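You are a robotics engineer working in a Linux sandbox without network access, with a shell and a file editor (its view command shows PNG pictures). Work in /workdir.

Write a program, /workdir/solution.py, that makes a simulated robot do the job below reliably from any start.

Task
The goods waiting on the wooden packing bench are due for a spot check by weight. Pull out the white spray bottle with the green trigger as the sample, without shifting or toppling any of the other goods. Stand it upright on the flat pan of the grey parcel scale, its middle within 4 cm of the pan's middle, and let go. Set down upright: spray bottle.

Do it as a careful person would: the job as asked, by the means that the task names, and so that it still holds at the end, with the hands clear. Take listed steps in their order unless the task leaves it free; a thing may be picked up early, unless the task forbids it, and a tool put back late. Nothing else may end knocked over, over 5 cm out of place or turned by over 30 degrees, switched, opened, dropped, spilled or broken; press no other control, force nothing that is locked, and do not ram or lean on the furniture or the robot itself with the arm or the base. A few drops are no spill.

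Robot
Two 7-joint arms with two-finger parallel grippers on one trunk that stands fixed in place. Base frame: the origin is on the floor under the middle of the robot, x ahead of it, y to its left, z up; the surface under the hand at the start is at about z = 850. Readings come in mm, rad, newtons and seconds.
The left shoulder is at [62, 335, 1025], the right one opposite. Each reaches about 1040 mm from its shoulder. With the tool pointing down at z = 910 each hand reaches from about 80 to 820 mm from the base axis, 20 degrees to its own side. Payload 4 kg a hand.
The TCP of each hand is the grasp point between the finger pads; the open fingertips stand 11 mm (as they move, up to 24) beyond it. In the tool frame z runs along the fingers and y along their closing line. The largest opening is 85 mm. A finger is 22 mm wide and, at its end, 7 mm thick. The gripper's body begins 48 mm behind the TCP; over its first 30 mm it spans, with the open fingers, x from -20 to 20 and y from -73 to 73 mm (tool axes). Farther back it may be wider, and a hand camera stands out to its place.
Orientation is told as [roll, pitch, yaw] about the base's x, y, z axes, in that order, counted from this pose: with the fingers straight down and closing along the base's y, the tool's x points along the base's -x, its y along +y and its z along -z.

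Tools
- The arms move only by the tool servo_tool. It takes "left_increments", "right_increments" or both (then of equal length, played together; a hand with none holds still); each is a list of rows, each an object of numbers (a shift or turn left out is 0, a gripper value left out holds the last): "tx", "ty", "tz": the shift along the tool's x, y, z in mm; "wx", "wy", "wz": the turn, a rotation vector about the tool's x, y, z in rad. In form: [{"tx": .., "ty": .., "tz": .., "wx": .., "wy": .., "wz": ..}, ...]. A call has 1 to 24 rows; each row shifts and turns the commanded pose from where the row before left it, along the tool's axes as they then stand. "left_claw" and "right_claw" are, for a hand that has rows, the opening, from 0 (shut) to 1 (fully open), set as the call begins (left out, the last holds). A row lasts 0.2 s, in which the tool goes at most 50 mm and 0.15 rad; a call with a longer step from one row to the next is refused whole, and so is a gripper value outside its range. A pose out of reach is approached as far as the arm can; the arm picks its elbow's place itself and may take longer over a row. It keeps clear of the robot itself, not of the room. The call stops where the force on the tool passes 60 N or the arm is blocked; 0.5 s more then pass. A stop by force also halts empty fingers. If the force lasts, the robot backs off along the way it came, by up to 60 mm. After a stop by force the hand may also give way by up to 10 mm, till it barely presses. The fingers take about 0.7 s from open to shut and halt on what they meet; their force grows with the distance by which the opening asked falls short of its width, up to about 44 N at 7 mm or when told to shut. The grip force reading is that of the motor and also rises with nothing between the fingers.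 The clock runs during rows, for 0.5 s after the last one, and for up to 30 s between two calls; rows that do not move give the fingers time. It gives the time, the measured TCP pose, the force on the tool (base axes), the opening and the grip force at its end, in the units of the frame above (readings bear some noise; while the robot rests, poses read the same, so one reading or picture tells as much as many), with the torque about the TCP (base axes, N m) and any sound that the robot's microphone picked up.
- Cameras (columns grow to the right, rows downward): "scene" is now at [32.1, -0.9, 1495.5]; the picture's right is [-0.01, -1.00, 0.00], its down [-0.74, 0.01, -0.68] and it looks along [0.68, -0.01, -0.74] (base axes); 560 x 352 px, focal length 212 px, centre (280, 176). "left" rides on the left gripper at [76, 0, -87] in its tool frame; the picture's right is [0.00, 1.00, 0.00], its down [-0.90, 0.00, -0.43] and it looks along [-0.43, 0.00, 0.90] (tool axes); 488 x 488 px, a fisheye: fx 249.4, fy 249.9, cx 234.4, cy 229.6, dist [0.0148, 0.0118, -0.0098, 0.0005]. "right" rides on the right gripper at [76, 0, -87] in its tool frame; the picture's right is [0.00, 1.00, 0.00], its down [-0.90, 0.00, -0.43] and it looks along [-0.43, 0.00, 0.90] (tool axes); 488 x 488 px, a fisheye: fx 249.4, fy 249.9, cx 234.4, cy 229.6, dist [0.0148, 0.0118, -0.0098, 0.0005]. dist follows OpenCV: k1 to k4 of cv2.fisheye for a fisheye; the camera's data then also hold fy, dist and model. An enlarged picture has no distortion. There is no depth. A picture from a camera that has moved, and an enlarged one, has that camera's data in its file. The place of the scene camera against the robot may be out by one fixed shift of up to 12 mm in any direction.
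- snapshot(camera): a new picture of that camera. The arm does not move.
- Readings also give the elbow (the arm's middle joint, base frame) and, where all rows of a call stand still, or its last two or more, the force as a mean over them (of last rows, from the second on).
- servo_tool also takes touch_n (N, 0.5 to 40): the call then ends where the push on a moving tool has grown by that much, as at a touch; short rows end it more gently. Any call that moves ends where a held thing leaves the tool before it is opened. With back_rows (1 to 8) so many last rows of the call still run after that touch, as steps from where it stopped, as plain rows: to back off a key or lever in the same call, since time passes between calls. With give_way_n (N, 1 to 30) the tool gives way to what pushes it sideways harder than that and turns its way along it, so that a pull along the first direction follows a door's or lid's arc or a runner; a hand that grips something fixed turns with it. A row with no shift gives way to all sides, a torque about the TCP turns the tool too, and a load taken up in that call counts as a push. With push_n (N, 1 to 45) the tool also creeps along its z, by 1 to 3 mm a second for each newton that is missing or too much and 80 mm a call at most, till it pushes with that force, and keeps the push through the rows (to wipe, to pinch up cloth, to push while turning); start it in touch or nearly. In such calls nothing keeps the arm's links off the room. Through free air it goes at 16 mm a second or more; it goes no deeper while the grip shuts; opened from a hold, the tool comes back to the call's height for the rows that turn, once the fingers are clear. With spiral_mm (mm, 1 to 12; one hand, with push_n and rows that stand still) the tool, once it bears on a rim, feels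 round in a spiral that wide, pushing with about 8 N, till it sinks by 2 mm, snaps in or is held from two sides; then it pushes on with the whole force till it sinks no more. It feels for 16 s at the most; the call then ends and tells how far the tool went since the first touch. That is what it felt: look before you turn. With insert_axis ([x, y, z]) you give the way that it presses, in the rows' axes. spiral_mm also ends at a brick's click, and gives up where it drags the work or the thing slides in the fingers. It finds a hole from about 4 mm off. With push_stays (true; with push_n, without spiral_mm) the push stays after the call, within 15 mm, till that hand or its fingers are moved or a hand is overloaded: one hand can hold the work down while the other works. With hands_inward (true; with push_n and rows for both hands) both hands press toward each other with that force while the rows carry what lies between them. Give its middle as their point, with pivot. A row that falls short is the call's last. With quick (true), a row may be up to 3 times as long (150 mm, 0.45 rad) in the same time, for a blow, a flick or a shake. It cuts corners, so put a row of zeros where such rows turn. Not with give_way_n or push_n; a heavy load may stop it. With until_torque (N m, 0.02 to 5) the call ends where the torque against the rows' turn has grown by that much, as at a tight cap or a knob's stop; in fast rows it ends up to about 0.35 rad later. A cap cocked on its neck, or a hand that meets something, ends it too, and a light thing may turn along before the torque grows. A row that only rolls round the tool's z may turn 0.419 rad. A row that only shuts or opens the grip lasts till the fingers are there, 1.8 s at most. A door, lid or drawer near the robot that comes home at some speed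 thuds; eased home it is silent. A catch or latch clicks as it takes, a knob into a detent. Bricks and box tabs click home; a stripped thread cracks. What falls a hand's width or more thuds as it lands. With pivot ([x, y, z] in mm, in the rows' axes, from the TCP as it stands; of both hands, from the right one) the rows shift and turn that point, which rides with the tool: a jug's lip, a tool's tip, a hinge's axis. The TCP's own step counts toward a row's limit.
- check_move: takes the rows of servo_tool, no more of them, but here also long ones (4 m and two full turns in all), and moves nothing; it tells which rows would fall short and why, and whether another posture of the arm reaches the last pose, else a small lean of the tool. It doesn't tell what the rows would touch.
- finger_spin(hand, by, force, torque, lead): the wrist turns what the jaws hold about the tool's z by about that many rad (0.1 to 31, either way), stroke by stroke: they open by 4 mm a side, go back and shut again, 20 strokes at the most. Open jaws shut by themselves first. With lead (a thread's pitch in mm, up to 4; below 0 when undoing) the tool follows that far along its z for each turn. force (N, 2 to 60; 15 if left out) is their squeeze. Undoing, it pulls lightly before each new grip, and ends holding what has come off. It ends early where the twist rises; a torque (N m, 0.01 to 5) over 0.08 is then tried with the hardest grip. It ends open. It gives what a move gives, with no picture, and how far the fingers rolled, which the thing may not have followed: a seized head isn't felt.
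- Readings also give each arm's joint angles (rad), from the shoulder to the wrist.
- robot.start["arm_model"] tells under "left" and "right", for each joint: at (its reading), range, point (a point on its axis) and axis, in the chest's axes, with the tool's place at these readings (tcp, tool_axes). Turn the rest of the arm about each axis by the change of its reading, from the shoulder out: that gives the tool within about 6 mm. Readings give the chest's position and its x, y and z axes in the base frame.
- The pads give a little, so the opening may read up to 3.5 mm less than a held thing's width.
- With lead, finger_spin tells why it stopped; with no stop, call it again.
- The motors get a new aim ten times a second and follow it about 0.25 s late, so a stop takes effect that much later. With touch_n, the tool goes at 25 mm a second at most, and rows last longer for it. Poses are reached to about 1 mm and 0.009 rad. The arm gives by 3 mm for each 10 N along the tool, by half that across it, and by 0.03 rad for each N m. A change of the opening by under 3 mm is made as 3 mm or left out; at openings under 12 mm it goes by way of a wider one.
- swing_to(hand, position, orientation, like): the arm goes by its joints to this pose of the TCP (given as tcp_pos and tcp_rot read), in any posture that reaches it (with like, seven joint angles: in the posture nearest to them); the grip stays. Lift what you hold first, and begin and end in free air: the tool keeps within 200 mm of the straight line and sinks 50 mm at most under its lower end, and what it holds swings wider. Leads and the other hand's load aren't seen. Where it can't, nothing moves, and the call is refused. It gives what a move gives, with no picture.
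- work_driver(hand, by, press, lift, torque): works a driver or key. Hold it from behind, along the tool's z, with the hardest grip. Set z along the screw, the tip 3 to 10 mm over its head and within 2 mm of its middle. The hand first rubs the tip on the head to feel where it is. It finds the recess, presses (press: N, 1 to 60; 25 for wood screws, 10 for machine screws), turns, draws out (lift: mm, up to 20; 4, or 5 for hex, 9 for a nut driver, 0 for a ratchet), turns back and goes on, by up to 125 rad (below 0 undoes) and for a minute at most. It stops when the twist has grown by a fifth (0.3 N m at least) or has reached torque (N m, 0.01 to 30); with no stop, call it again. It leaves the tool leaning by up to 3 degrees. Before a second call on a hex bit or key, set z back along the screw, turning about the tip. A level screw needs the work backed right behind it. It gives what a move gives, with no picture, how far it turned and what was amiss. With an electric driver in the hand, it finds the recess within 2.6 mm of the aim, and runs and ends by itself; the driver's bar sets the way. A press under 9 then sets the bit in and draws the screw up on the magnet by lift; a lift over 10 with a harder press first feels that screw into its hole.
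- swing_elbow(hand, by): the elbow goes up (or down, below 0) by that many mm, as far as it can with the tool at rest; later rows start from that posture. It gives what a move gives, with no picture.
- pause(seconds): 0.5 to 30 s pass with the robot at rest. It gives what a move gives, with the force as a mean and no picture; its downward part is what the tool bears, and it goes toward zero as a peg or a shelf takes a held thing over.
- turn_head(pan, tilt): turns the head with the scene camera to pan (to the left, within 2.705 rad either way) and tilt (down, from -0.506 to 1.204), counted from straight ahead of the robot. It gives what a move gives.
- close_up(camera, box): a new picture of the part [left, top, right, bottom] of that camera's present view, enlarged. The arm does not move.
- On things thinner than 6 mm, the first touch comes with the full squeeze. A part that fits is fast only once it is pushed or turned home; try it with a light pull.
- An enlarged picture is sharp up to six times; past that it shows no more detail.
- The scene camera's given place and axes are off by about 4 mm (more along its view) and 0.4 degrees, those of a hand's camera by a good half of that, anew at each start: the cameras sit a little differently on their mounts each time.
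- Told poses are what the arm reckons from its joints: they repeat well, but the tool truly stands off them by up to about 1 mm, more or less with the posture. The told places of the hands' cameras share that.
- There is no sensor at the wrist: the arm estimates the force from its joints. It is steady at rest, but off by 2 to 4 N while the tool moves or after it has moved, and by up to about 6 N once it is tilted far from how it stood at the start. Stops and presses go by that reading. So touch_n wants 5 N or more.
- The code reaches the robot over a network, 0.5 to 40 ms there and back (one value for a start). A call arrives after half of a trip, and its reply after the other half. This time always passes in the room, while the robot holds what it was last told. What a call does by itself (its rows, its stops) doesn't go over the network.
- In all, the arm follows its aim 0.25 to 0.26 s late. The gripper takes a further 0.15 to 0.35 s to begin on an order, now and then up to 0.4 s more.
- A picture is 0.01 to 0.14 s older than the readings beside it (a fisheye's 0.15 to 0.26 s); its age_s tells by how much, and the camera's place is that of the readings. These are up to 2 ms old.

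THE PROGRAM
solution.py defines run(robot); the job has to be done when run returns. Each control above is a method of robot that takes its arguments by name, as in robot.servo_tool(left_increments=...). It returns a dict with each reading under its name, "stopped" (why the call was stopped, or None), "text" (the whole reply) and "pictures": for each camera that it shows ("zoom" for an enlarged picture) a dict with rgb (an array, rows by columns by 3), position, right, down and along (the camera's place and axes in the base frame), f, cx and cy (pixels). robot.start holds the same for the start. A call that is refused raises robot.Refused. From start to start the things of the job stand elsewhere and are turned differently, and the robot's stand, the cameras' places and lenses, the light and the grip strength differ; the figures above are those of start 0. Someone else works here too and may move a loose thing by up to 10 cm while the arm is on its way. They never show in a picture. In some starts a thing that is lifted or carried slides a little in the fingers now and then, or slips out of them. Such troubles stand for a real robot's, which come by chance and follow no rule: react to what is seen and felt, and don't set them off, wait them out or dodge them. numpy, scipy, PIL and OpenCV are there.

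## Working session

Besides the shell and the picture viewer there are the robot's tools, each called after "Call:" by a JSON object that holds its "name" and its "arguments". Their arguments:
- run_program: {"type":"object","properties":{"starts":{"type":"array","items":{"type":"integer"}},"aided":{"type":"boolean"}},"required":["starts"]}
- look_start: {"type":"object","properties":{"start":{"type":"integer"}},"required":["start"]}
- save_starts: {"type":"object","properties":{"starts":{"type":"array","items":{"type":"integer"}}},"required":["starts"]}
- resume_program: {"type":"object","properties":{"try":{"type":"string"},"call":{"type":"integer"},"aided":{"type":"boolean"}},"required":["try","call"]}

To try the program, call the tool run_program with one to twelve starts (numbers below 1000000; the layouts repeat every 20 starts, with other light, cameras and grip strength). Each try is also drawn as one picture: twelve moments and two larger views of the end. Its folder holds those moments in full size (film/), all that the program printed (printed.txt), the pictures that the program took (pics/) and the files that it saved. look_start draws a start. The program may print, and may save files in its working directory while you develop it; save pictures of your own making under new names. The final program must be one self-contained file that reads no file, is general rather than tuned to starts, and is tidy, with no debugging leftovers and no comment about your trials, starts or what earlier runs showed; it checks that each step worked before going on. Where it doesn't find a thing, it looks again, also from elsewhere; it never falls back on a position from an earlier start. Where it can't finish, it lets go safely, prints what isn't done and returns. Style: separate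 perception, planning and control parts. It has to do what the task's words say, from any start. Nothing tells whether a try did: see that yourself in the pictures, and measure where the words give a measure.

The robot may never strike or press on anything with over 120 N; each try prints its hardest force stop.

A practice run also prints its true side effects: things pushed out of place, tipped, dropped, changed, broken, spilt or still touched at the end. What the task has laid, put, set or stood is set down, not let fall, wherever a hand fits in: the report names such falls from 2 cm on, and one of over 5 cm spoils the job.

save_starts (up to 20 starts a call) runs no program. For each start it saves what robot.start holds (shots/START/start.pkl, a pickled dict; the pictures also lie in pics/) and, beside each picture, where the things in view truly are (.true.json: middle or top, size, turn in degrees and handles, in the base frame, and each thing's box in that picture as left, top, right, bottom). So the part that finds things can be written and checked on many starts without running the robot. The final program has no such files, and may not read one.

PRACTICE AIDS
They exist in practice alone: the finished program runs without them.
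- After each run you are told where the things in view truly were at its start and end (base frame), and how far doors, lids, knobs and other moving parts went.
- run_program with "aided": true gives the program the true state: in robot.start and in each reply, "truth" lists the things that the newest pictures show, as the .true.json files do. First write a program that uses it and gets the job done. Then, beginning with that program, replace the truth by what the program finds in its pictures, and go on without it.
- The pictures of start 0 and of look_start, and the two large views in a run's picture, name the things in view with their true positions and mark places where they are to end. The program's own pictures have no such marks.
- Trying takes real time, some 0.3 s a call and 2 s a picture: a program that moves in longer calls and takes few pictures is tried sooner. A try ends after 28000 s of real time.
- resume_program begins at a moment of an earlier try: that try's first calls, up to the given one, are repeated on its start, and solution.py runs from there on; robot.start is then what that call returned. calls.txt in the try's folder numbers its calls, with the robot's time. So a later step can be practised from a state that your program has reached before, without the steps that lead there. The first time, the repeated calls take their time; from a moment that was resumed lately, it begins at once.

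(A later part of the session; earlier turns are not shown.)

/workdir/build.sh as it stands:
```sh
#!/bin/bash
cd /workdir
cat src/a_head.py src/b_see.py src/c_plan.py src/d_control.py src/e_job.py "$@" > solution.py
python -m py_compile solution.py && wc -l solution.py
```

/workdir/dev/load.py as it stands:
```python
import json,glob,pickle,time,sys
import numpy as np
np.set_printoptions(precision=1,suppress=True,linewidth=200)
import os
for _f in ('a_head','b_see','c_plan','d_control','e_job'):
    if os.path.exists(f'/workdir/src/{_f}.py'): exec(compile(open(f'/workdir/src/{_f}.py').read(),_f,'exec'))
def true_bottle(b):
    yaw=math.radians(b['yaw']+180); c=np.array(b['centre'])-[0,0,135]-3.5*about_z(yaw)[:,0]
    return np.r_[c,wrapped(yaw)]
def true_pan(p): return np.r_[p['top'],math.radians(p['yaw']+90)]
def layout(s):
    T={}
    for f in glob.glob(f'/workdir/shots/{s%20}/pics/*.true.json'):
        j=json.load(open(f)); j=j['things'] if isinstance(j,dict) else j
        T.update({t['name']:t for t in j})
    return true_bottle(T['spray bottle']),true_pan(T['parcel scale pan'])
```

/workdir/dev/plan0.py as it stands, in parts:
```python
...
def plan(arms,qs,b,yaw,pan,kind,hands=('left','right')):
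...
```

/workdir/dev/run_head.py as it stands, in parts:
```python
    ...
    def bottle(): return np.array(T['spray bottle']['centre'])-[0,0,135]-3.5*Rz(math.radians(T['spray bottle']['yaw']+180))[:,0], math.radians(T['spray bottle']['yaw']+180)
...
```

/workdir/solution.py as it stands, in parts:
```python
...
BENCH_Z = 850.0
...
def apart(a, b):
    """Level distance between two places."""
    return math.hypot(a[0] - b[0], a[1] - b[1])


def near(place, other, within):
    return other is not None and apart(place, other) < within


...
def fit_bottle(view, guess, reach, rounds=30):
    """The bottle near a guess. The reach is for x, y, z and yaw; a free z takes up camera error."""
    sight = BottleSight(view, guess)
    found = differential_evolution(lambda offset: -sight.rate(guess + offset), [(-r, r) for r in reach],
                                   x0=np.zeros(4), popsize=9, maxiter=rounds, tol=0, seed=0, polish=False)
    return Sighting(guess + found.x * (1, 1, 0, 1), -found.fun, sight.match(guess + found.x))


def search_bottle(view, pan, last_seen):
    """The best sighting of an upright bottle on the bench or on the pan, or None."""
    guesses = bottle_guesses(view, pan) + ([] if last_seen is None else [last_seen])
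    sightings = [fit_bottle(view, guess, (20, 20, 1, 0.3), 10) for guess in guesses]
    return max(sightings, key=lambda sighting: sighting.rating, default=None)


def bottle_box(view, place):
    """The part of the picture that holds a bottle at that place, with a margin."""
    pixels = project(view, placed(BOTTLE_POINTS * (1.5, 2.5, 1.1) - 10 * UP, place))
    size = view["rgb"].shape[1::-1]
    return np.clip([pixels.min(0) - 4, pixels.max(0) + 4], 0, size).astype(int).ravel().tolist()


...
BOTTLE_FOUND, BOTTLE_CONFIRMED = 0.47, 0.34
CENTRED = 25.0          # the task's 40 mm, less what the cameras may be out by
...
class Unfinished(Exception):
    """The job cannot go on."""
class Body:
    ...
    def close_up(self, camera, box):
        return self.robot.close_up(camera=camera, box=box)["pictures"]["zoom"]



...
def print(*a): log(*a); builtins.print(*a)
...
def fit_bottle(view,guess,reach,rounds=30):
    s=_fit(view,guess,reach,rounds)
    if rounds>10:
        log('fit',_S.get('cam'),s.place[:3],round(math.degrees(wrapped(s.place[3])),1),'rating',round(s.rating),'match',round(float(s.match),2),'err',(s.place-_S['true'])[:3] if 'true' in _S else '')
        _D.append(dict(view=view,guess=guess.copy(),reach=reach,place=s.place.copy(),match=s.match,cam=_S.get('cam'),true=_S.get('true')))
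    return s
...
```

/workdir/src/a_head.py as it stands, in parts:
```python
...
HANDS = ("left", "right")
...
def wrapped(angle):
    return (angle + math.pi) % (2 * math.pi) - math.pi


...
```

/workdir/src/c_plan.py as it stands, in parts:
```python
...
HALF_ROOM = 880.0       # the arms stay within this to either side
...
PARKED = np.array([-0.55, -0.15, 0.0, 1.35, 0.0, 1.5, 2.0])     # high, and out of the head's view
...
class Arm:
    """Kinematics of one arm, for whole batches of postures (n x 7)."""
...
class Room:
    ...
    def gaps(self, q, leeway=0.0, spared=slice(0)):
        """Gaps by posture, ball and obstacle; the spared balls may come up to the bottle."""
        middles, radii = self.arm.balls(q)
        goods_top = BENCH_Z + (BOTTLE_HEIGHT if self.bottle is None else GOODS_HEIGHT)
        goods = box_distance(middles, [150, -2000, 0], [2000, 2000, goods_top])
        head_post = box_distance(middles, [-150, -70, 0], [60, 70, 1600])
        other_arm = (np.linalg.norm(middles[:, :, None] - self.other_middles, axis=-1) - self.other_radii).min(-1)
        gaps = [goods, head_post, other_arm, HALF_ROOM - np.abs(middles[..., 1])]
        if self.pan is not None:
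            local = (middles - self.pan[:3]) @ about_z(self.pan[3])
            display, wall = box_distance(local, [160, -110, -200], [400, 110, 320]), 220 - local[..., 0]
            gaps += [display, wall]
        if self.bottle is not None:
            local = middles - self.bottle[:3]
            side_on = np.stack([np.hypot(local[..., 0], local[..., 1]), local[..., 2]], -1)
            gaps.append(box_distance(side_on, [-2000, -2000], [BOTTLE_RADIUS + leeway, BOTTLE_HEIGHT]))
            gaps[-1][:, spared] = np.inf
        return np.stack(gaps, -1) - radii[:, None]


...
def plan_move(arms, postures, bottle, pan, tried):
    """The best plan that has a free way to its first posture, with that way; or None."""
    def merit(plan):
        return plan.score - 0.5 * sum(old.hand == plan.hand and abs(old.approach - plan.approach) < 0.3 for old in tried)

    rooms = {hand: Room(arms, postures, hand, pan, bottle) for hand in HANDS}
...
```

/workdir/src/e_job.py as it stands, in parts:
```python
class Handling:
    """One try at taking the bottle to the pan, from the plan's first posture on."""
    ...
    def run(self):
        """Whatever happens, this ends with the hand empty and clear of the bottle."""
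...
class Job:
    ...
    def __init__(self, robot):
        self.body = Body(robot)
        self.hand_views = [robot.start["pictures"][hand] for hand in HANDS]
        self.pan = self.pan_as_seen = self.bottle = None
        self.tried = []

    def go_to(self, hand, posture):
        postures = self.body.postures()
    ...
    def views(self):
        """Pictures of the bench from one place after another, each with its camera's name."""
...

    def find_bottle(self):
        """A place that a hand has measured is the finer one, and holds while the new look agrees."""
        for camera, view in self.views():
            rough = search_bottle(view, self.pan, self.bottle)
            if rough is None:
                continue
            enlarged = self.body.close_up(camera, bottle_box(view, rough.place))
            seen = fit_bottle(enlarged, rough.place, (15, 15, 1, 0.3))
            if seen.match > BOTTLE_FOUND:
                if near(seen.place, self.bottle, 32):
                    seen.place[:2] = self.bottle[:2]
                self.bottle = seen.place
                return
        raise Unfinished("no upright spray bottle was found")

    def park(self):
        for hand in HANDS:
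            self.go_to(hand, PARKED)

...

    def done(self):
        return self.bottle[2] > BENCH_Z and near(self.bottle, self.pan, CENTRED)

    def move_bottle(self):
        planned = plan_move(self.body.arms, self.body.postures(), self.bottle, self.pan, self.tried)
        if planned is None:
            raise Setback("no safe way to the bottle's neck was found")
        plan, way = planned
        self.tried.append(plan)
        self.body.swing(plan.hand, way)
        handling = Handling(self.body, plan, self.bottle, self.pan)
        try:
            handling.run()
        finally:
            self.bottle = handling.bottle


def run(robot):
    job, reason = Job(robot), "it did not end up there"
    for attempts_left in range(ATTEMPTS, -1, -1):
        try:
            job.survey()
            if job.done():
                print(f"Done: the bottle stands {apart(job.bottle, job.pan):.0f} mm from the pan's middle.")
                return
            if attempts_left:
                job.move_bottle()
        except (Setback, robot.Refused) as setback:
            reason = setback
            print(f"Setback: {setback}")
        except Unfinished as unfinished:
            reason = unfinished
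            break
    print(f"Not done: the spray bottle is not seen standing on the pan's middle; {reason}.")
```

```bash
cd /workdir && python - <<'EOF'
p='src/e_job.py'; s=open(p).read()
old=s[s.index('    def find_bottle(self):'):s.index('    def park(self):')]
new='''    def find_bottle(self):
        before = self.bottle
        for camera, view in self.views():
            rough = search_bottle(view, self.pan, self.bottle)
            if rough is not None:
                enlarged = self.body.close_up(camera, bottle_box(view, rough.place))
                seen = fit_bottle(enlarged, rough.place, (22, 22, 14, 0.25))
                if seen.match > (BOTTLE_CONFIRMED if near(seen.place, before, 15) else BOTTLE_FOUND):
                    self.bottle = seen.place
                    return
        raise Unfinished("no upright spray bottle was found")

'''
# a weak sighting counts only where the bottle is already expected
new=new.replace("        before = self.bottle\n","").replace("near(seen.place, before, 15)","near(seen.place, self.placed, 30)")
s=s.replace(old,new)
s=s.replace('''        self.pan = self.pan_as_seen = self.bottle = None
        self.tried = []
''','''        self.pan = self.pan_as_seen = self.bottle = None
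        self.placed = None      # where the hand's camera saw the bottle after letting go
        self.tried = []
''')
old=s[s.index('    def done(self):'):s.index('    def move_bottle')]
new='''    def done(self):
        """The hand's measure is the finer one, and counts as long as the latest look agrees with it."""
        place = self.placed if near(self.bottle, self.placed, 40) else self.bottle
        return self.bottle[2] > BENCH_Z and near(place, self.pan, CENTRED)

'''
s=s.replace(old,new)
old=s[s.index('        handling = Handling('):s.index('def run(robot)')]
new='''        handling, self.placed = Handling(self.body, plan, self.bottle, self.pan), None
        try:
            handling.run()
            self.placed = handling.bottle
        finally:
            self.bottle = handling.bottle


'''
s=s.replace(old,new)
s=s.replace('''print(f"Done: the bottle stands {apart(job.bottle, job.pan):.0f} mm from the pan's middle.")''','''print("Done: the spray bottle stands on the middle of the pan.")''')
open(p,'w').write(s)
EOF
./build.sh; awk 'length>110{print FILENAME": "FNR": "length}' solution.py; python -m pyflakes solution.py 2>&1 | head; sed -n '/^# Control/,$p' solution.py
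```

```text
787 solution.py
solution.py: 383: 114
solution.py: 475: 121
python3.13: No module named pyflakes
# Control
# ---------------------------------------------------------------------------------------------

FULL_OPENING = 85.0
NECK_OPENING = 44.0     # lets the neck in, and still passes the trigger
LOOSE_OPENING = 36.0    # no longer squeezes the neck
NECK_WIDTHS = (22, 38)  # what the opening reads in a sound grip
HEAD_POSES = ((0.0, 0.85), (0.45, 0.85), (-0.45, 0.85), (0.0, 1.1), (0.0, 0.6))
PAN_FOUND, PAN_CONFIRMED = 0.6, 0.4         # how well each has to show: anywhere, and where expected
BOTTLE_FOUND, BOTTLE_CONFIRMED = 0.47, 0.34
CENTRED = 25.0          # the task's 40 mm, less what the cameras may be out by
ATTEMPTS = 6
TOOL_AT_ZERO = np.diag([-1.0, 1.0, -1.0])


class Setback(Exception):
    """A step did not work; the job goes on with a fresh look."""


class Unfinished(Exception):
    """The job cannot go on."""


class Body:
    """The robot's moves in terms of poses, with its latest readings."""

    def __init__(self, robot):
        self.robot, self.readings = robot, robot.start
        self.arms = {hand: Arm(robot.start, hand) for hand in HANDS}

    def pose(self, hand):
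        turn = Rot.from_euler("xyz", self.readings[hand + "_tcp_rot"]).as_matrix()
        return np.array(self.readings[hand + "_tcp_pos"]), turn @ TOOL_AT_ZERO

    def postures(self):
        return {hand: np.array(self.readings[hand + "_joint angles"]) for hand in HANDS}

    def opening(self, hand):
        return self.readings[hand + "_opening"]

    def follow(self, hand, poses, step, **options):
        """Goes through the poses in rows of at most that step; tells why it stopped, or None."""
        rows, (position, tool) = [], self.pose(hand)
        for next_position, next_tool in poses:
            shift, turn = next_position - position, Rot.from_matrix(tool.T @ next_tool).as_rotvec()
            count = max(1, math.ceil(np.linalg.norm(shift) / step), math.ceil(np.linalg.norm(turn) / 0.08))
            for i in range(count):
                axes = tool @ Rot.from_rotvec(turn * i / count).as_matrix()
                row = np.r_[shift @ axes, turn] / count
                rows.append(dict(zip(("tx", "ty", "tz", "wx", "wy", "wz"), row.tolist())))
            position, tool = next_position, next_tool
        for i in range(0, len(rows), 24):
            self.readings = self.robot.servo_tool(**{hand + "_increments": rows[i:i + 24]}, **options)
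            if self.readings["stopped"]:
                break
        return self.readings["stopped"]

    def shift(self, hand, by, step, **options):
        position, tool = self.pose(hand)
        return self.follow(hand, [(position + by, tool)], step, **options)

    def set_opening(self, hand, width):
        self.readings = self.robot.servo_tool(
            **{hand + "_increments": [{}] * 6, hand + "_claw": width / FULL_OPENING})

    def swing(self, hand, postures, piece=1.1):
        """Goes by the joints through the postures, in pieces that keep to the planned way."""
        for goal in postures:
            start = self.postures()[hand]
            for q in np.linspace(start, goal, math.ceil(np.abs(goal - start).max() / piece) + 1)[1:]:
                tcp, tool, _, _ = self.arms[hand].forward(q[None])
                angles = Rot.from_matrix(tool[0] @ TOOL_AT_ZERO).as_euler("xyz")
                try:
                    self.readings = self.robot.swing_to(hand=hand, position=tcp[0].tolist(),
                                                        orientation=angles.tolist(), like=q.tolist())
                except self.robot.Refused:
                    if piece < 0.3:
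                        raise
                    self.swing(hand, [q], piece / 2)
                if self.readings["stopped"]:
                    raise Setback(f"the {hand} arm was stopped: {self.readings['stopped']}")

    def turn_head(self, pan, tilt):
        self.readings = self.robot.turn_head(pan=pan, tilt=tilt)

    def picture(self, camera):
        return self.robot.snapshot(camera=camera)["pictures"][camera]

    def close_up(self, camera, box):
        return self.robot.close_up(camera=camera, box=box)["pictures"]["zoom"]



class Handling:
    """One try at taking the bottle to the pan, from the plan's first posture on."""

    def __init__(self, body, plan, bottle, pan):
        self.body, self.plan, self.hand, self.pan = body, plan, plan.hand, pan
        self.bottle = bottle    # where it is thought to stand
        self.way_out = 0.0      # how far the hand has gone in towards it
        self.gripped = self.arrived = False

    def run(self):
        """Whatever happens, this ends with the hand empty and clear of the bottle."""
        try:
            self.close_in()
            self.grip()
            self.carry()
        finally:
            if self.holding():
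                self.put_down()
            if self.gripped:
                self.bottle = self.place_in_hand()
            self.withdraw()
        self.track(25)

    def holding(self):
        return self.gripped and self.body.opening(self.hand) > 12

    def height(self):
        return self.body.pose(self.hand)[0][2]

    def heading(self):
        return self.bottle[3] + self.plan.approach

    def place_in_hand(self):
        """Where a bottle stands, or would come to stand, that has its neck between the fingers."""
        position, tool = self.body.pose(self.hand)
        foot = position - GRIP_DEPTH * tool[:, 2]
        foot[2] = self.pan[2] if over_pan(foot, self.pan) else BENCH_Z
        return np.append(foot, math.atan2(tool[1, 2], tool[0, 2]) - self.plan.approach)

    def move(self, poses, step):
        stopped = self.body.follow(self.hand, poses, step)
        if stopped:
            raise Setback(f"the {self.hand} hand was stopped: {stopped}")

    def go_to_height(self, height, step, **options):
        return self.body.shift(self.hand, (height - self.height()) * UP, step, **options)

    def track(self, reach):
        """Corrects the bottle's place with the hand's camera; small differences are averaged."""
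        seen = fit_bottle(self.body.picture(self.hand), self.bottle, (reach, reach, 4, 0.3))
        if (seen.match < BOTTLE_CONFIRMED or not near(seen.place, self.bottle, 0.9 * reach)
                or abs(seen.place[3] - self.bottle[3]) > 0.25):
            raise Setback("the bottle is not where it was expected")
        self.bottle = (self.bottle + seen.place) / 2 if near(seen.place, self.bottle, 8) else seen.place

    def close_in(self):
        """Goes down beside the bottle and in to its neck, with a look before and after each move."""
        self.track(45)
        self.move([grip_pose(self.bottle, self.heading(), STAND_OFF)], 20)
        self.track(25)
        self.body.set_opening(self.hand, NECK_OPENING)
        for back, step in ((55, 20), (0, 10)):
            self.way_out = STAND_OFF - back
            self.move([grip_pose(self.bottle, self.heading(), back)], step)
            self.track(18)

    def grip(self):
        self.body.set_opening(self.hand, 0)
        self.gripped, self.bottle = True, self.place_in_hand()
        if not NECK_WIDTHS[0] < self.body.opening(self.hand) < NECK_WIDTHS[1]:
            raise Setback("the fingers did not close on the bottle's neck")

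    def carry(self):
        path = carry_path(self.bottle, self.heading(), self.pan, self.plan.end_heading, self.pan[2] + HOVER)
        for poses, step in ((path[:1], 15), (path[1:], 25)):
            self.move(poses, step)
            if not self.holding():
                raise Setback("the bottle slipped out of the fingers")
        self.arrived = True

    def lower(self, surface):
        """Lowers the bottle until it stands; an early touch counts if it comes again at that height."""
        standing = surface + GRIP_HEIGHT
        self.go_to_height(min(self.height(), standing + HOVER), 10)
        for _ in range(4):
            before = self.height()
            if not self.go_to_height(standing - 15, 5, touch_n=6):
                return False
            if self.height() < standing + 12 or self.height() > before - 2:
                return True
        return False

    def put_down(self):
        """Stands the bottle on the pan, or else back where it stood, and lets go."""
        if not (self.arrived and self.lower(self.pan[2])):
            if not near(self.place_in_hand(), self.bottle, 10):
                over = np.append(self.bottle[:2], self.pan[2] + HOVER)
                self.go_to_height(over[2] + GRIP_HEIGHT, 15)
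                self.body.follow(self.hand, [grip_pose(over, self.heading())], 25)
            self.lower(self.bottle[2])
        # A finger can catch under the collar, so the hand sinks a little before it opens further.
        self.body.set_opening(self.hand, LOOSE_OPENING)
        self.go_to_height(self.place_in_hand()[2] + GRIP_HEIGHT - 5, 3, touch_n=25)
        self.body.set_opening(self.hand, NECK_OPENING)

    def withdraw(self):
        """Takes the hand straight back from the bottle, and then up above it."""
        self.body.shift(self.hand, -self.way_out * self.body.pose(self.hand)[1][:, 2], 15)
        self.body.set_opening(self.hand, FULL_OPENING)
        self.go_to_height(max(self.height(), self.bottle[2] + GRIP_HEIGHT + RISE), 25)


class Job:
    """Looks, moves the bottle and looks again, until it is seen standing on the pan's middle."""

    def __init__(self, robot):
        self.body = Body(robot)
        self.hand_views = [robot.start["pictures"][hand] for hand in HANDS]
        self.pan = self.pan_as_seen = self.bottle = None
        self.placed = None      # where the hand's camera saw the bottle after letting go
        self.tried = []

    def go_to(self, hand, posture):
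        postures = self.body.postures()
        if np.abs(postures[hand] - posture).max() > 0.3:
            way = route(Room(self.body.arms, postures, hand, self.pan, self.bottle), postures[hand], posture)
            if way is None:
                raise Setback(f"the {hand} arm has no free way")
            self.body.swing(hand, way)

    def views(self):
        """Pictures of the bench from one place after another, each with its camera's name."""
        for pan, tilt in HEAD_POSES:
            self.body.turn_head(pan, tilt)
            yield "scene", self.body.picture("scene")
        for hand in HANDS:
            self.go_to(hand, LOOKOUT)
            yield hand, self.body.picture(hand)
            self.go_to(hand, PARKED)

    def find_scale(self):
        before = self.pan_as_seen
        for _, view in self.views():
            pan, rating = find_pan(view)
            if rating > (PAN_CONFIRMED if near(pan, before, 15) else PAN_FOUND):
                if not near(pan, self.pan_as_seen, 15):
                    self.pan, self.pan_as_seen, self.hand_views = steadied_pan(pan, self.hand_views), pan, []
                return
            before = pan
        raise Unfinished("the scale was not found")

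    def find_bottle(self):
        for camera, view in self.views():
            rough = search_bottle(view, self.pan, self.bottle)
            if rough is not None:
                enlarged = self.body.close_up(camera, bottle_box(view, rough.place))
                seen = fit_bottle(enlarged, rough.place, (22, 22, 14, 0.25))
                if seen.match > (BOTTLE_CONFIRMED if near(seen.place, self.placed, 30) else BOTTLE_FOUND):
                    self.bottle = seen.place
                    return
        raise Unfinished("no upright spray bottle was found")

    def park(self):
        for hand in HANDS:
            self.go_to(hand, PARKED)

    def survey(self):
        self.park()
        for find in (self.find_scale, self.find_bottle):
            find()
            self.park()

    def done(self):
        """The hand's measure is the finer one, and counts as long as the latest look agrees with it."""
        place = self.placed if near(self.bottle, self.placed, 40) else self.bottle
        return self.bottle[2] > BENCH_Z and near(place, self.pan, CENTRED)

    def move_bottle(self):
        planned = plan_move(self.body.arms, self.body.postures(), self.bottle, self.pan, self.tried)
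        if planned is None:
            raise Setback("no safe way to the bottle's neck was found")
        plan, way = planned
        self.tried.append(plan)
        self.body.swing(plan.hand, way)
        handling, self.placed = Handling(self.body, plan, self.bottle, self.pan), None
        try:
            handling.run()
            self.placed = handling.bottle
        finally:
            self.bottle = handling.bottle


def run(robot):
    job, reason = Job(robot), "it did not end up there"
    for attempts_left in range(ATTEMPTS, -1, -1):
        try:
            job.survey()
            if job.done():
                print("Done: the spray bottle stands on the middle of the pan.")
                return
            if attempts_left:
                job.move_bottle()
        except (Setback, robot.Refused) as setback:
            reason = setback
            print(f"Setback: {setback}")
        except Unfinished as unfinished:
            reason = unfinished
            break
    print(f"Not done: the spray bottle is not seen standing on the pan's middle; {reason}.")
```

```bash
cd /workdir && python - <<'EOF'
p='src/c_plan.py'; s=open(p).read()
s=s.replace('''        return plan.score - 0.5 * sum(old.hand == plan.hand and abs(old.approach - plan.approach) < 0.3 for old in tried)
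''','''        alike = [old for old in tried if old.hand == plan.hand and abs(old.approach - plan.approach) < 0.3]
        return plan.score - 0.5 * len(alike)
''')
s=s.replace('''        other_arm = (np.linalg.norm(middles[:, :, None] - self.other_middles, axis=-1) - self.other_radii).min(-1)
        gaps = [goods, head_post, other_arm, HALF_ROOM - np.abs(middles[..., 1])]
''','''        other_arm = np.linalg.norm(middles[:, :, None] - self.other_middles, axis=-1) - self.other_radii
        gaps = [goods, head_post, other_arm.min(-1), HALF_ROOM - np.abs(middles[..., 1])]
''')
open(p,'w').write(s)
p='src/d_control.py'; s=open(p).read().rstrip('\n')+'\n'; open(p,'w').write(s)
EOF
./build.sh; cat > dev/t22.py <<'EOF'
exec(open('/workdir/dev/load.py').read())
k=int(sys.argv[1]); rng=np.random.default_rng(k); S=[]
for s in range(k,20,2):
    st=pickle.load(open(f'/workdir/shots/{s}/start.pkl','rb')); arms={h:Arm(st,h) for h in HANDS}; b,pan=layout(s)
    for yaw in np.arange(0,360,30)+rng.uniform(0,30):
        c=np.r_[b[:2]+rng.uniform(-25,25,2),850,wrapped(math.radians(yaw))]
        r=plan_move(arms,{h:PARKED for h in HANDS},c,pan,[])
        S.append(r[0].score if r else -9)
        if S[-1]<-0.2: print(s,c[:2].round(),round(math.degrees(c[3])),r and (r[0].hand,round(float(r[0].score),2),round(math.degrees(r[0].approach))),flush=True)
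print(np.percentile(S,[0,5,25,50]))
EOF
time (OMP_NUM_THREADS=1 python dev/t22.py 0 > /tmp/o0 & OMP_NUM_THREADS=1 python dev/t22.py 1 > /tmp/o1; wait); cat /tmp/o0 /tmp/o1
```

```text
787 solution.py
[0.  0.6 0.9 1.1]
[0.5 0.6 0.9 1.1]
real	5m5.834s
user	7m32.493s
sys	0m22.468s
```

Call:
{"name": "run_program", "arguments": {"starts": [1000,1001,1002,1003,1004,1005,1006,1007,1008,1009]}}

```text
start 1000: the program ran to its end; ended at 81 s after 39 calls; force stops 0; side effects: none; picture: runs/020_start1000/film.png
truly, at the start (base frame, mm): spray bottle middle [302.0, 164.0, 985.0], turned 92.0 degrees; parcel scale pan top [675.0, -150.0, 955.0], turned -90.0 degrees; spray bottle trigger middle [303.0, 128.0, 1075.0], turned to -0.0 degrees (shut 0.0, open 20.0); parcel scale tare button middle [456.0, -210.0, 914.0], slid to -0.0 (shut 0.0, open 2.0); packing tape roll middle [340.0, -80.0, 874.0], turned -90.0 degrees; glue stick middle [340.0, 40.0, 898.0], turned -90.0 degrees; label roll middle [340.0, 330.0, 902.0], turned -90.0 degrees; print key middle [622.0, 225.0, 951.0], slid to -0.0 (shut 0.0, open 2.0); printer power key middle [622.0, 335.0, 951.0], slid to -0.0 (shut 0.0, open 2.0); parcel scale middle [655.0, -150.0, 1060.0], turned -90.0 degrees; unlabelled parcel middle [370.0, 482.0, 885.0], turned -90.0 degrees
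truly, at the end (base frame, mm): spray bottle middle [681.0, -146.0, 1090.0], turned 118.0 degrees; parcel scale pan top [675.0, -150.0, 955.0], turned -90.0 degrees; unlabelled parcel middle [370.0, 482.0, 885.0], turned -90.0 degrees; label roll middle [340.0, 330.0, 902.0], turned -90.0 degrees; marker pen middle [480.0, -570.0, 859.0], turned -10.0 degrees; pick-up card middle [380.0, -420.0, 850.0], turned -86.0 degrees; sponge middle [520.0, 600.0, 866.0]; rubber stamp middle [540.0, -400.0, 889.0], turned -82.0 degrees
truly, parts that move: spray bottle trigger turns from 0 (shut) to 20 (open) degrees: -0 at the start, -0 to -0 on the way, -0 at the end; parcel scale tare button slides from 0 (shut) to 2 (open) mm: -0 at the start, -0 to -0 on the way, -0 at the end; print key slides from 0 (shut) to 2 (open) mm: -0 at the start, -0 to -0 on the way, -0 at the end; printer power key slides from 0 (shut) to 2 (open) mm: -0 at the start, -0 to -0 on the way, -0 at the end; printer lid turns from 0 (shut) to 100 (open) degrees: -0 at the start, -0 to -0 on the way, -0 at the end; ink pad lid turns from 0 (shut) to 170 (open) degrees: 170 at the start, 170 to 170 on the way, 170 at the end
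Done: the spray bottle stands on the middle of the pan.

start 1001: the program ran to its end; ended at 79 s after 37 calls; force stops 0; side effects: none; picture: runs/020_start1001/film.png
truly, at the start (base frame, mm): spray bottle middle [567.0, 96.0, 985.0], turned 175.0 degrees; parcel scale pan top [675.0, -200.0, 955.0], turned -90.0 degrees; glue stick middle [340.0, -10.0, 898.0], turned -90.0 degrees; parcel scale tare button middle [456.0, -260.0, 914.0], slid to -0.0 (shut 0.0, open 2.0); packing tape roll middle [340.0, -130.0, 874.0], turned -90.0 degrees; label roll middle [340.0, 280.0, 902.0], turned -90.0 degrees; print key middle [622.0, 175.0, 951.0], slid to -0.0 (shut 0.0, open 2.0); printer power key middle [622.0, 285.0, 951.0], slid to -0.0 (shut 0.0, open 2.0); parcel scale middle [655.0, -200.0, 1060.0], turned -90.0 degrees
truly, at the end (base frame, mm): spray bottle middle [677.0, -203.0, 1090.0], turned 168.0 degrees; parcel scale pan top [675.0, -200.0, 955.0], turned -90.0 degrees; unlabelled parcel middle [370.0, 432.0, 885.0], turned -90.0 degrees; pick-up card middle [380.0, -470.0, 850.0], turned -86.0 degrees; sponge middle [520.0, 550.0, 866.0]; rubber stamp middle [540.0, -450.0, 889.0], turned -82.0 degrees; marker pen middle [480.0, -620.0, 859.0], turned -10.0 degrees; label roll middle [340.0, 280.0, 902.0], turned -90.0 degrees
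truly, parts that move: parcel scale tare button slides from 0 (shut) to 2 (open) mm: -0 at the start, -0 to -0 on the way, -0 at the end; print key slides from 0 (shut) to 2 (open) mm: -0 at the start, -0 to -0 on the way, -0 at the end; printer power key slides from 0 (shut) to 2 (open) mm: -0 at the start, -0 to -0 on the way, -0 at the end; printer lid turns from 0 (shut) to 100 (open) degrees: -0 at the start, -0 to -0 on the way, -0 at the end; spray bottle trigger turns from 0 (shut) to 20 (open) degrees: -0 at the start, -0 to -0 on the way, -0 at the end; ink pad lid turns from 0 (shut) to 170 (open) degrees: 170 at the start, 170 to 170 on the way, 170 at the end
Done: the spray bottle stands on the middle of the pan.

start 1002: the program ran to its end; ended at 78 s after 38 calls; force stops 0; side effects: none; picture: runs/020_start1002/film.png
truly, at the start (base frame, mm): spray bottle middle [221.0, 168.0, 985.0], turned 80.0 degrees; parcel scale pan top [625.0, -150.0, 955.0], turned -90.0 degrees; spray bottle trigger middle [214.0, 132.0, 1075.0], turned to -0.0 degrees (shut 0.0, open 20.0); parcel scale tare button middle [406.0, -210.0, 914.0], slid to -0.0 (shut 0.0, open 2.0); glue stick middle [290.0, 40.0, 898.0], turned -90.0 degrees; packing tape roll middle [290.0, -80.0, 874.0], turned -90.0 degrees; label roll middle [290.0, 330.0, 902.0], turned -90.0 degrees; print key middle [572.0, 225.0, 951.0], slid to -0.0 (shut 0.0, open 2.0); printer power key middle [572.0, 335.0, 951.0], slid to -0.0 (shut 0.0, open 2.0); parcel scale middle [605.0, -150.0, 1060.0], turned -90.0 degrees; label printer middle [606.0, 280.0, 900.0], turned -90.0 degrees; printer lid middle [671.0, 280.0, 958.0], turned to -0.0 degrees (shut 0.0,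 open 100.0); rubber stamp middle [490.0, -400.0, 889.0], turned -82.0 degrees; unlabelled parcel middle [320.0, 482.0, 885.0], turned -90.0 degrees; pick-up card middle [330.0, -420.0, 850.0], turned -86.0 degrees
truly, at the end (base frame, mm): spray bottle middle [630.0, -158.0, 1090.0], turned 112.0 degrees; parcel scale pan top [625.0, -150.0, 955.0], turned -90.0 degrees; unlabelled parcel middle [320.0, 482.0, 885.0], turned -90.0 degrees; marker pen middle [430.0, -570.0, 859.0], turned -10.0 degrees; label roll middle [290.0, 330.0, 902.0], turned -90.0 degrees; sponge middle [470.0, 600.0, 866.0]; rubber stamp middle [490.0, -400.0, 889.0], turned -82.0 degrees; spray bottle trigger middle [643.0, -192.0, 1180.0], turned to -0.0 degrees (shut 0.0, open 20.0); pick-up card middle [330.0, -420.0, 850.0], turned -86.0 degrees
truly, parts that move: spray bottle trigger turns from 0 (shut) to 20 (open) degrees: -0 at the start, -0 to -0 on the way, -0 at the end; parcel scale tare button slides from 0 (shut) to 2 (open) mm: -0 at the start, -0 to -0 on the way, -0 at the end; print key slides from 0 (shut) to 2 (open) mm: -0 at the start, -0 to -0 on the way, -0 at the end; printer power key slides from 0 (shut) to 2 (open) mm: -0 at the start, -0 to -0 on the way, -0 at the end; printer lid turns from 0 (shut) to 100 (open) degrees: -0 at the start, -0 to -0 on the way, -0 at the end; ink pad lid turns from 0 (shut) to 170 (open) degrees: 170 at the start, 170 to 170 on the way, 170 at the end
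Done: the spray bottle stands on the middle of the pan.

start 1003: the program ran to its end; ended at 88 s after 40 calls; force stops 0; side effects: none; picture: runs/020_start1003/film.png
truly, at the start (base frame, mm): spray bottle middle [511.0, 168.0, 985.0], turned -29.0 degrees; parcel scale pan top [725.0, -100.0, 955.0], turned -90.0 degrees; spray bottle trigger middle [479.0, 186.0, 1075.0], turned to -0.0 degrees (shut 0.0, open 20.0); glue stick middle [390.0, 90.0, 898.0], turned -90.0 degrees; parcel scale tare button middle [506.0, -160.0, 914.0], slid to -0.0 (shut 0.0, open 2.0); packing tape roll middle [390.0, -30.0, 874.0], turned -90.0 degrees; label roll middle [390.0, 380.0, 902.0], turned -90.0 degrees; pick-up card middle [430.0, -370.0, 850.0], turned -86.0 degrees; print key middle [672.0, 275.0, 951.0], slid to -0.0 (shut 0.0, open 2.0)
truly, at the end (base frame, mm): spray bottle middle [717.0, -93.0, 1090.0], turned -51.0 degrees; unlabelled parcel middle [420.0, 532.0, 885.0], turned -90.0 degrees; label roll middle [390.0, 380.0, 902.0], turned -90.0 degrees; marker pen middle [530.0, -520.0, 859.0], turned -10.0 degrees
truly, parts that move: spray bottle trigger turns from 0 (shut) to 20 (open) degrees: -0 at the start, -0 to -0 on the way, -0 at the end; parcel scale tare button slides from 0 (shut) to 2 (open) mm: -0 at the start, -0 to -0 on the way, -0 at the end; print key slides from 0 (shut) to 2 (open) mm: -0 at the start, -0 to -0 on the way, -0 at the end; printer lid turns from 0 (shut) to 100 (open) degrees: -0 at the start, -0 to -0 on the way, -0 at the end; printer power key slides from 0 (shut) to 2 (open) mm: -0 at the start, -0 to -0 on the way, -0 at the end; ink pad lid turns from 0 (shut) to 170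 (open) degrees: 170 at the start, 170 to 170 on the way, 170 at the end
Done: the spray bottle stands on the middle of the pan.

start 1004: the program ran to its end; ended at 78 s after 39 calls; force stops 0; side effects: none; picture: runs/020_start1004/film.png
truly, at the start (base frame, mm): spray bottle middle [267.0, 99.0, 985.0], turned 144.0 degrees; parcel scale pan top [625.0, -200.0, 955.0], turned -90.0 degrees; spray bottle trigger middle [297.0, 78.0, 1075.0], turned to -0.0 degrees (shut 0.0, open 20.0); parcel scale tare button middle [406.0, -260.0, 914.0], slid to -0.0 (shut 0.0, open 2.0); packing tape roll middle [290.0, -130.0, 874.0], turned -90.0 degrees; glue stick middle [290.0, -10.0, 898.0], turned -90.0 degrees; print key middle [572.0, 175.0, 951.0], slid to -0.0 (shut 0.0, open 2.0); label roll middle [290.0, 280.0, 902.0], turned -90.0 degrees; printer power key middle [572.0, 285.0, 951.0], slid to -0.0 (shut 0.0, open 2.0); parcel scale middle [605.0, -200.0, 1060.0], turned -90.0 degrees; printer lid middle [671.0, 230.0, 958.0], turned to -0.0 degrees (shut 0.0, open 100.0); label printer middle [606.0, 230.0, 900.0], turned -90.0 degrees
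truly, at the end (base frame, mm): spray bottle middle [626.0, -200.0, 1090.0], turned 177.0 degrees; unlabelled parcel middle [320.0, 432.0, 885.0], turned -90.0 degrees; rubber stamp middle [490.0, -450.0, 889.0], turned -82.0 degrees; sponge middle [470.0, 550.0, 866.0]; pick-up card middle [330.0, -470.0, 850.0], turned -86.0 degrees; marker pen middle [430.0, -620.0, 859.0], turned -10.0 degrees; spray bottle trigger middle [663.0, -202.0, 1180.0], turned to -0.0 degrees (shut 0.0, open 20.0); parcel scale tare button middle [406.0, -260.0, 914.0], slid to -0.0 (shut 0.0, open 2.0); label roll middle [290.0, 280.0, 902.0], turned -90.0 degrees
truly, parts that move: spray bottle trigger turns from 0 (shut) to 20 (open) degrees: -0 at the start, -0 to -0 on the way, -0 at the end; parcel scale tare button slides from 0 (shut) to 2 (open) mm: -0 at the start, -0 to -0 on the way, -0 at the end; print key slides from 0 (shut) to 2 (open) mm: -0 at the start, -0 to -0 on the way, -0 at the end; printer power key slides from 0 (shut) to 2 (open) mm: -0 at the start, -0 to -0 on the way, -0 at the end; printer lid turns from 0 (shut) to 100 (open) degrees: -0 at the start, -0 to -0 on the way, -0 at the end; ink pad lid turns from 0 (shut) to 170 (open) degrees: 170 at the start, 170 to 170 on the way, 170 at the end
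Done: the spray bottle stands on the middle of the pan.

start 1005: the program ran to its end; ended at 86 s after 39 calls; force stops 0; side effects: none; picture: runs/020_start1005/film.png
truly, at the start (base frame, mm): spray bottle middle [573.0, 171.0, 985.0], turned 174.0 degrees; parcel scale pan top [675.0, -100.0, 955.0], turned -90.0 degrees; unlabelled parcel middle [370.0, 533.0, 885.0], turned -90.0 degrees; parcel scale tare button middle [456.0, -160.0, 914.0], slid to -0.0 (shut 0.0, open 2.0); label roll middle [340.0, 380.0, 902.0], turned -90.0 degrees; packing tape roll middle [340.0, -30.0, 874.0], turned -90.0 degrees; glue stick middle [340.0, 90.0, 898.0], turned -90.0 degrees; sponge middle [520.0, 650.0, 866.0]; parcel scale middle [655.0, -100.0, 1060.0], turned -90.0 degrees
truly, at the end (base frame, mm): spray bottle middle [682.0, -104.0, 1090.0], turned 176.0 degrees; unlabelled parcel middle [370.0, 533.0, 885.0], turned -90.0 degrees; label roll middle [340.0, 380.0, 902.0], turned -90.0 degrees; marker pen middle [480.0, -520.0, 859.0], turned -10.0 degrees; pick-up card middle [380.0, -370.0, 850.0], turned -86.0 degrees
truly, parts that move: parcel scale tare button slides from 0 (shut) to 2 (open) mm: -0 at the start, -0 to -0 on the way, -0 at the end; printer power key slides from 0 (shut) to 2 (open) mm: -0 at the start, -0 to -0 on the way, -0 at the end; spray bottle trigger turns from 0 (shut) to 20 (open) degrees: -0 at the start, -0 to -0 on the way, -0 at the end; print key slides from 0 (shut) to 2 (open) mm: -0 at the start, -0 to -0 on the way, -0 at the end; printer lid turns from 0 (shut) to 100 (open) degrees: -0 at the start, -0 to -0 on the way, -0 at the end; ink pad lid turns from 0 (shut) to 170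 (open) degrees: 170 at the start, 170 to 170 on the way, 170 at the end
Done: the spray bottle stands on the middle of the pan.

start 1006: the program ran to its end; ended at 78 s after 38 calls; force stops 0; side effects: none; picture: runs/020_start1006/film.png
truly, at the start (base frame, mm): spray bottle middle [309.0, 153.0, 985.0], turned 37.0 degrees; parcel scale pan top [675.0, -200.0, 955.0], turned -90.0 degrees; spray bottle trigger middle [280.0, 131.0, 1075.0], turned to -0.0 degrees (shut 0.0, open 20.0); packing tape roll middle [340.0, -130.0, 874.0], turned -90.0 degrees; glue stick middle [340.0, -10.0, 898.0], turned -90.0 degrees; label roll middle [340.0, 280.0, 902.0], turned -90.0 degrees; parcel scale tare button middle [456.0, -260.0, 914.0], slid to -0.0 (shut 0.0, open 2.0); print key middle [622.0, 175.0, 951.0], slid to -0.0 (shut 0.0, open 2.0); printer power key middle [622.0, 285.0, 951.0], slid to -0.0 (shut 0.0, open 2.0); parcel scale middle [655.0, -200.0, 1060.0], turned -90.0 degrees; unlabelled parcel middle [370.0, 432.0, 885.0], turned -90.0 degrees; label printer middle [656.0, 230.0, 900.0], turned -90.0 degrees
truly, at the end (base frame, mm): spray bottle middle [676.0, -199.0, 1090.0], turned -29.0 degrees; parcel scale pan top [675.0, -200.0, 955.0], turned -90.0 degrees; unlabelled parcel middle [370.0, 432.0, 885.0], turned -90.0 degrees; pick-up card middle [380.0, -470.0, 850.0], turned -86.0 degrees; sponge middle [520.0, 550.0, 866.0]; rubber stamp middle [540.0, -450.0, 889.0], turned -82.0 degrees; marker pen middle [480.0, -620.0, 859.0], turned -10.0 degrees; label roll middle [340.0, 280.0, 902.0], turned -90.0 degrees; spray bottle trigger middle [644.0, -181.0, 1180.0], turned to -0.0 degrees (shut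 0.0, open 20.0)
truly, parts that move: spray bottle trigger turns from 0 (shut) to 20 (open) degrees: -0 at the start, -0 to -0 on the way, -0 at the end; parcel scale tare button slides from 0 (shut) to 2 (open) mm: -0 at the start, -0 to -0 on the way, -0 at the end; print key slides from 0 (shut) to 2 (open) mm: -0 at the start, -0 to -0 on the way, -0 at the end; printer power key slides from 0 (shut) to 2 (open) mm: -0 at the start, -0 to -0 on the way, -0 at the end; printer lid turns from 0 (shut) to 100 (open) degrees: -0 at the start, -0 to -0 on the way, -0 at the end; ink pad lid turns from 0 (shut) to 170 (open) degrees: 170 at the start, 170 to 170 on the way, 170 at the end
Done: the spray bottle stands on the middle of the pan.

start 1007: the program ran to its end; ended at 159 s after 72 calls; force stops 0; side effects: none; picture: runs/020_start1007/film.png
truly, at the start (base frame, mm): spray bottle middle [320.0, 201.0, 985.0], turned -98.0 degrees; parcel scale pan top [675.0, -150.0, 955.0], turned -90.0 degrees; spray bottle trigger middle [325.0, 238.0, 1075.0], turned to -0.0 degrees (shut 0.0, open 20.0); parcel scale tare button middle [456.0, -210.0, 914.0], slid to -0.0 (shut 0.0, open 2.0); label roll middle [340.0, 330.0, 902.0], turned -90.0 degrees; packing tape roll middle [340.0, -80.0, 874.0], turned -90.0 degrees; glue stick middle [340.0, 40.0, 898.0], turned -90.0 degrees; print key middle [622.0, 225.0, 951.0], slid to -0.0 (shut 0.0, open 2.0); printer power key middle [622.0, 335.0, 951.0], slid to -0.0 (shut 0.0, open 2.0); parcel scale middle [655.0, -150.0, 1060.0], turned -90.0 degrees; unlabelled parcel middle [370.0, 482.0, 885.0], turned -90.0 degrees; pick-up card middle [380.0, -420.0, 850.0], turned -86.0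 degrees
truly, at the end (base frame, mm): spray bottle middle [667.0, -147.0, 1090.0], turned -114.0 degrees; parcel scale pan top [675.0, -150.0, 955.0], turned -90.0 degrees; unlabelled parcel middle [370.0, 482.0, 885.0], turned -90.0 degrees; label roll middle [340.0, 330.0, 902.0], turned -90.0 degrees; marker pen middle [480.0, -570.0, 859.0], turned -10.0 degrees; pick-up card middle [380.0, -420.0, 850.0], turned -86.0 degrees; sponge middle [520.0, 600.0, 866.0]; rubber stamp middle [540.0, -400.0, 889.0], turned -82.0 degrees
truly, parts that move: spray bottle trigger turns from 0 (shut) to 20 (open) degrees: -0 at the start, -0 to -0 on the way, -0 at the end; parcel scale tare button slides from 0 (shut) to 2 (open) mm: -0 at the start, -0 to -0 on the way, -0 at the end; print key slides from 0 (shut) to 2 (open) mm: -0 at the start, -0 to -0 on the way, -0 at the end; printer power key slides from 0 (shut) to 2 (open) mm: -0 at the start, -0 to -0 on the way, -0 at the end; printer lid turns from 0 (shut) to 100 (open) degrees: -0 at the start, -0 to -0 on the way, -0 at the end; ink pad lid turns from 0 (shut) to 170 (open) degrees: 170 at the start, 170 to 170 on the way, 170 at the end
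Setback: the bottle is not where it was expected
Done: the spray bottle stands on the middle of the pan.

start 1008: the program ran to its end; ended at 79 s after 38 calls; force stops 0; side effects: none; picture: runs/020_start1008/film.png
truly, at the start (base frame, mm): spray bottle middle [294.0, 259.0, 985.0], turned -115.0 degrees; parcel scale pan top [625.0, -100.0, 955.0], turned -90.0 degrees; spray bottle trigger middle [309.0, 293.0, 1075.0], turned to -0.0 degrees (shut 0.0, open 20.0); parcel scale tare button middle [406.0, -160.0, 914.0], slid to -0.0 (shut 0.0, open 2.0); packing tape roll middle [290.0, -30.0, 874.0], turned -90.0 degrees; glue stick middle [290.0, 90.0, 898.0], turned -90.0 degrees; label roll middle [290.0, 380.0, 902.0], turned -90.0 degrees; parcel scale middle [605.0, -100.0, 1060.0], turned -90.0 degrees; print key middle [572.0, 275.0, 951.0], slid to -0.0 (shut 0.0, open 2.0); printer power key middle [572.0, 385.0, 951.0], slid to -0.0 (shut 0.0, open 2.0); rubber stamp middle [490.0, -350.0, 889.0], turned -82.0 degrees; pick-up card middle [330.0, -370.0, 850.0], turned -86.0 degrees
truly, at the end (base frame, mm): spray bottle middle [627.0, -97.0, 1090.0], turned -177.0 degrees; unlabelled parcel middle [320.0, 533.0, 885.0], turned -90.0 degrees; label roll middle [290.0, 380.0, 902.0], turned -90.0 degrees; marker pen middle [430.0, -520.0, 859.0], turned -10.0 degrees; sponge middle [470.0, 650.0, 866.0]; rubber stamp middle [490.0, -350.0, 889.0], turned -82.0 degrees
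truly, parts that move: spray bottle trigger turns from 0 (shut) to 20 (open) degrees: -0 at the start, -0 to -0 on the way, -0 at the end; parcel scale tare button slides from 0 (shut) to 2 (open) mm: -0 at the start, -0 to -0 on the way, -0 at the end; print key slides from 0 (shut) to 2 (open) mm: -0 at the start, -0 to -0 on the way, -0 at the end; printer power key slides from 0 (shut) to 2 (open) mm: -0 at the start, -0 to -0 on the way, -0 at the end; printer lid turns from 0 (shut) to 100 (open) degrees: -0 at the start, -0 to -0 on the way, -0 at the end; ink pad lid turns from 0 (shut) to 170 (open) degrees: 170 at the start, 170 to 170 on the way, 170 at the end
Done: the spray bottle stands on the middle of the pan.

start 1009: the program ran to its end; ended at 77 s after 39 calls; force stops 0; side effects: none; picture: runs/020_start1009/film.png
truly, at the start (base frame, mm): spray bottle middle [336.0, 252.0, 985.0], turned 107.0 degrees; parcel scale pan top [675.0, -100.0, 955.0], turned -90.0 degrees; spray bottle trigger middle [346.0, 216.0, 1075.0], turned to -0.0 degrees (shut 0.0, open 20.0); parcel scale tare button middle [456.0, -160.0, 914.0], slid to -0.0 (shut 0.0, open 2.0); packing tape roll middle [340.0, -30.0, 874.0], turned -90.0 degrees; glue stick middle [340.0, 90.0, 898.0], turned -90.0 degrees; label roll middle [340.0, 380.0, 902.0], turned -90.0 degrees; parcel scale middle [655.0, -100.0, 1060.0], turned -90.0 degrees; print key middle [622.0, 275.0, 951.0], slid to -0.0 (shut 0.0, open 2.0)
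truly, at the end (base frame, mm): spray bottle middle [677.0, -108.0, 1090.0], turned 119.0 degrees; parcel scale pan top [675.0, -100.0, 955.0], turned -90.0 degrees; unlabelled parcel middle [370.0, 532.0, 885.0], turned -90.0 degrees; label roll middle [340.0, 380.0, 902.0], turned -90.0 degrees; marker pen middle [480.0, -520.0, 859.0], turned -10.0 degrees; pick-up card middle [380.0, -370.0, 850.0], turned -86.0 degrees
truly, parts that move: spray bottle trigger turns from 0 (shut) to 20 (open) degrees: -0 at the start, -0 to -0 on the way, -0 at the end; parcel scale tare button slides from 0 (shut) to 2 (open) mm: -0 at the start, -0 to -0 on the way, -0 at the end; print key slides from 0 (shut) to 2 (open) mm: -0 at the start, -0 to -0 on the way, -0 at the end; printer power key slides from 0 (shut) to 2 (open) mm: -0 at the start, -0 to -0 on the way, -0 at the end; printer lid turns from 0 (shut) to 100 (open) degrees: -0 at the start, -0 to -0 on the way, -0 at the end; ink pad lid turns from 0 (shut) to 170 (open) degrees: 170 at the start, 170 to 170 on the way, 170 at the end
Done: the spray bottle stands on the middle of the pan.
```

```bash
cd /workdir && cut -c1-60 runs/020_start1007/calls.txt | awk '{printf "%s %s %s; ", $1,$2,$4}'; echo; ls runs/020_start1007/pics/*.png | xargs -n1 basename | tr '\n' ' '
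```

```text
1 2.2 swing_to; 2 4.3 swing_to; 3 7.8 swing_to; 4 9.0 turn_head; 5 9.0 snapshot; 6 12.2 turn_head; 7 12.2 snapshot; 8 16.1 close_up; 9 22.2 swing_to; 10 25.0 swing_to; 11 28.1 swing_to; 12 31.0 swing_to; 13 31.1 snapshot; 14 34.2 servo_tool; 15 34.2 snapshot; 16 38.1 servo_tool; 17 39.2 servo_tool; 18 39.2 snapshot; 19 42.0 servo_tool; 20 42.0 snapshot; 21 45.6 servo_tool; 22 48.3 servo_tool; 23 53.8 servo_tool; 24 55.1 servo_tool; 25 55.9 servo_tool; 26 58.7 servo_tool; 27 60.8 servo_tool; 28 62.1 servo_tool; 29 64.3 servo_tool; 30 66.4 servo_tool; 31 68.7 servo_tool; 32 70.5 servo_tool; 33 70.5 snapshot; 34 75.2 swing_to; 35 79.1 swing_to; 36 83.0 swing_to; 37 84.0 turn_head; 38 84.0 snapshot; 39 86.7 turn_head; 40 86.8 snapshot; 41 91.0 close_up; 42 99.3 swing_to; 43 102.4 swing_to; 44 105.5 swing_to; 45 105.5 snapshot; 46 108.5 servo_tool; 47 108.6 snapshot; 48 111.9 servo_tool; 49 113.2 servo_tool; 50 113.2 snapshot; 51 115.8 servo_tool; 52 115.8 snapshot; 53 119.1 servo_tool; 54 121.2 servo_tool; 55 124.6 servo_tool; 56 125.3 servo_tool; 57 128.6 servo_tool; 58 131.9 servo_tool; 59 132.8 servo_tool; 60 134.8 servo_tool; 61 136.9 servo_tool; 62 139.2 servo_tool; 63 141.0 servo_tool; 64 141.0 snapshot; 65 145.1 swing_to; 66 148.3 swing_to; 67 151.5 swing_to; 68 152.5 turn_head; 69 152.5 snapshot; 70 155.5 turn_head; 71 155.5 snapshot; 72 159.4 close_up; 
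000_left.png 000_right.png 000_scene.png 006_scene.png 008_scene.png 009_zoom.png 016_right.png 019_right.png 023_right.png 025_right.png 042_right.png 049_scene.png 051_scene.png 052_zoom.png 058_left.png 060_left.png 064_left.png 066_left.png 081_left.png 087_scene.png 089_scene.png 090_zoom.png 
```

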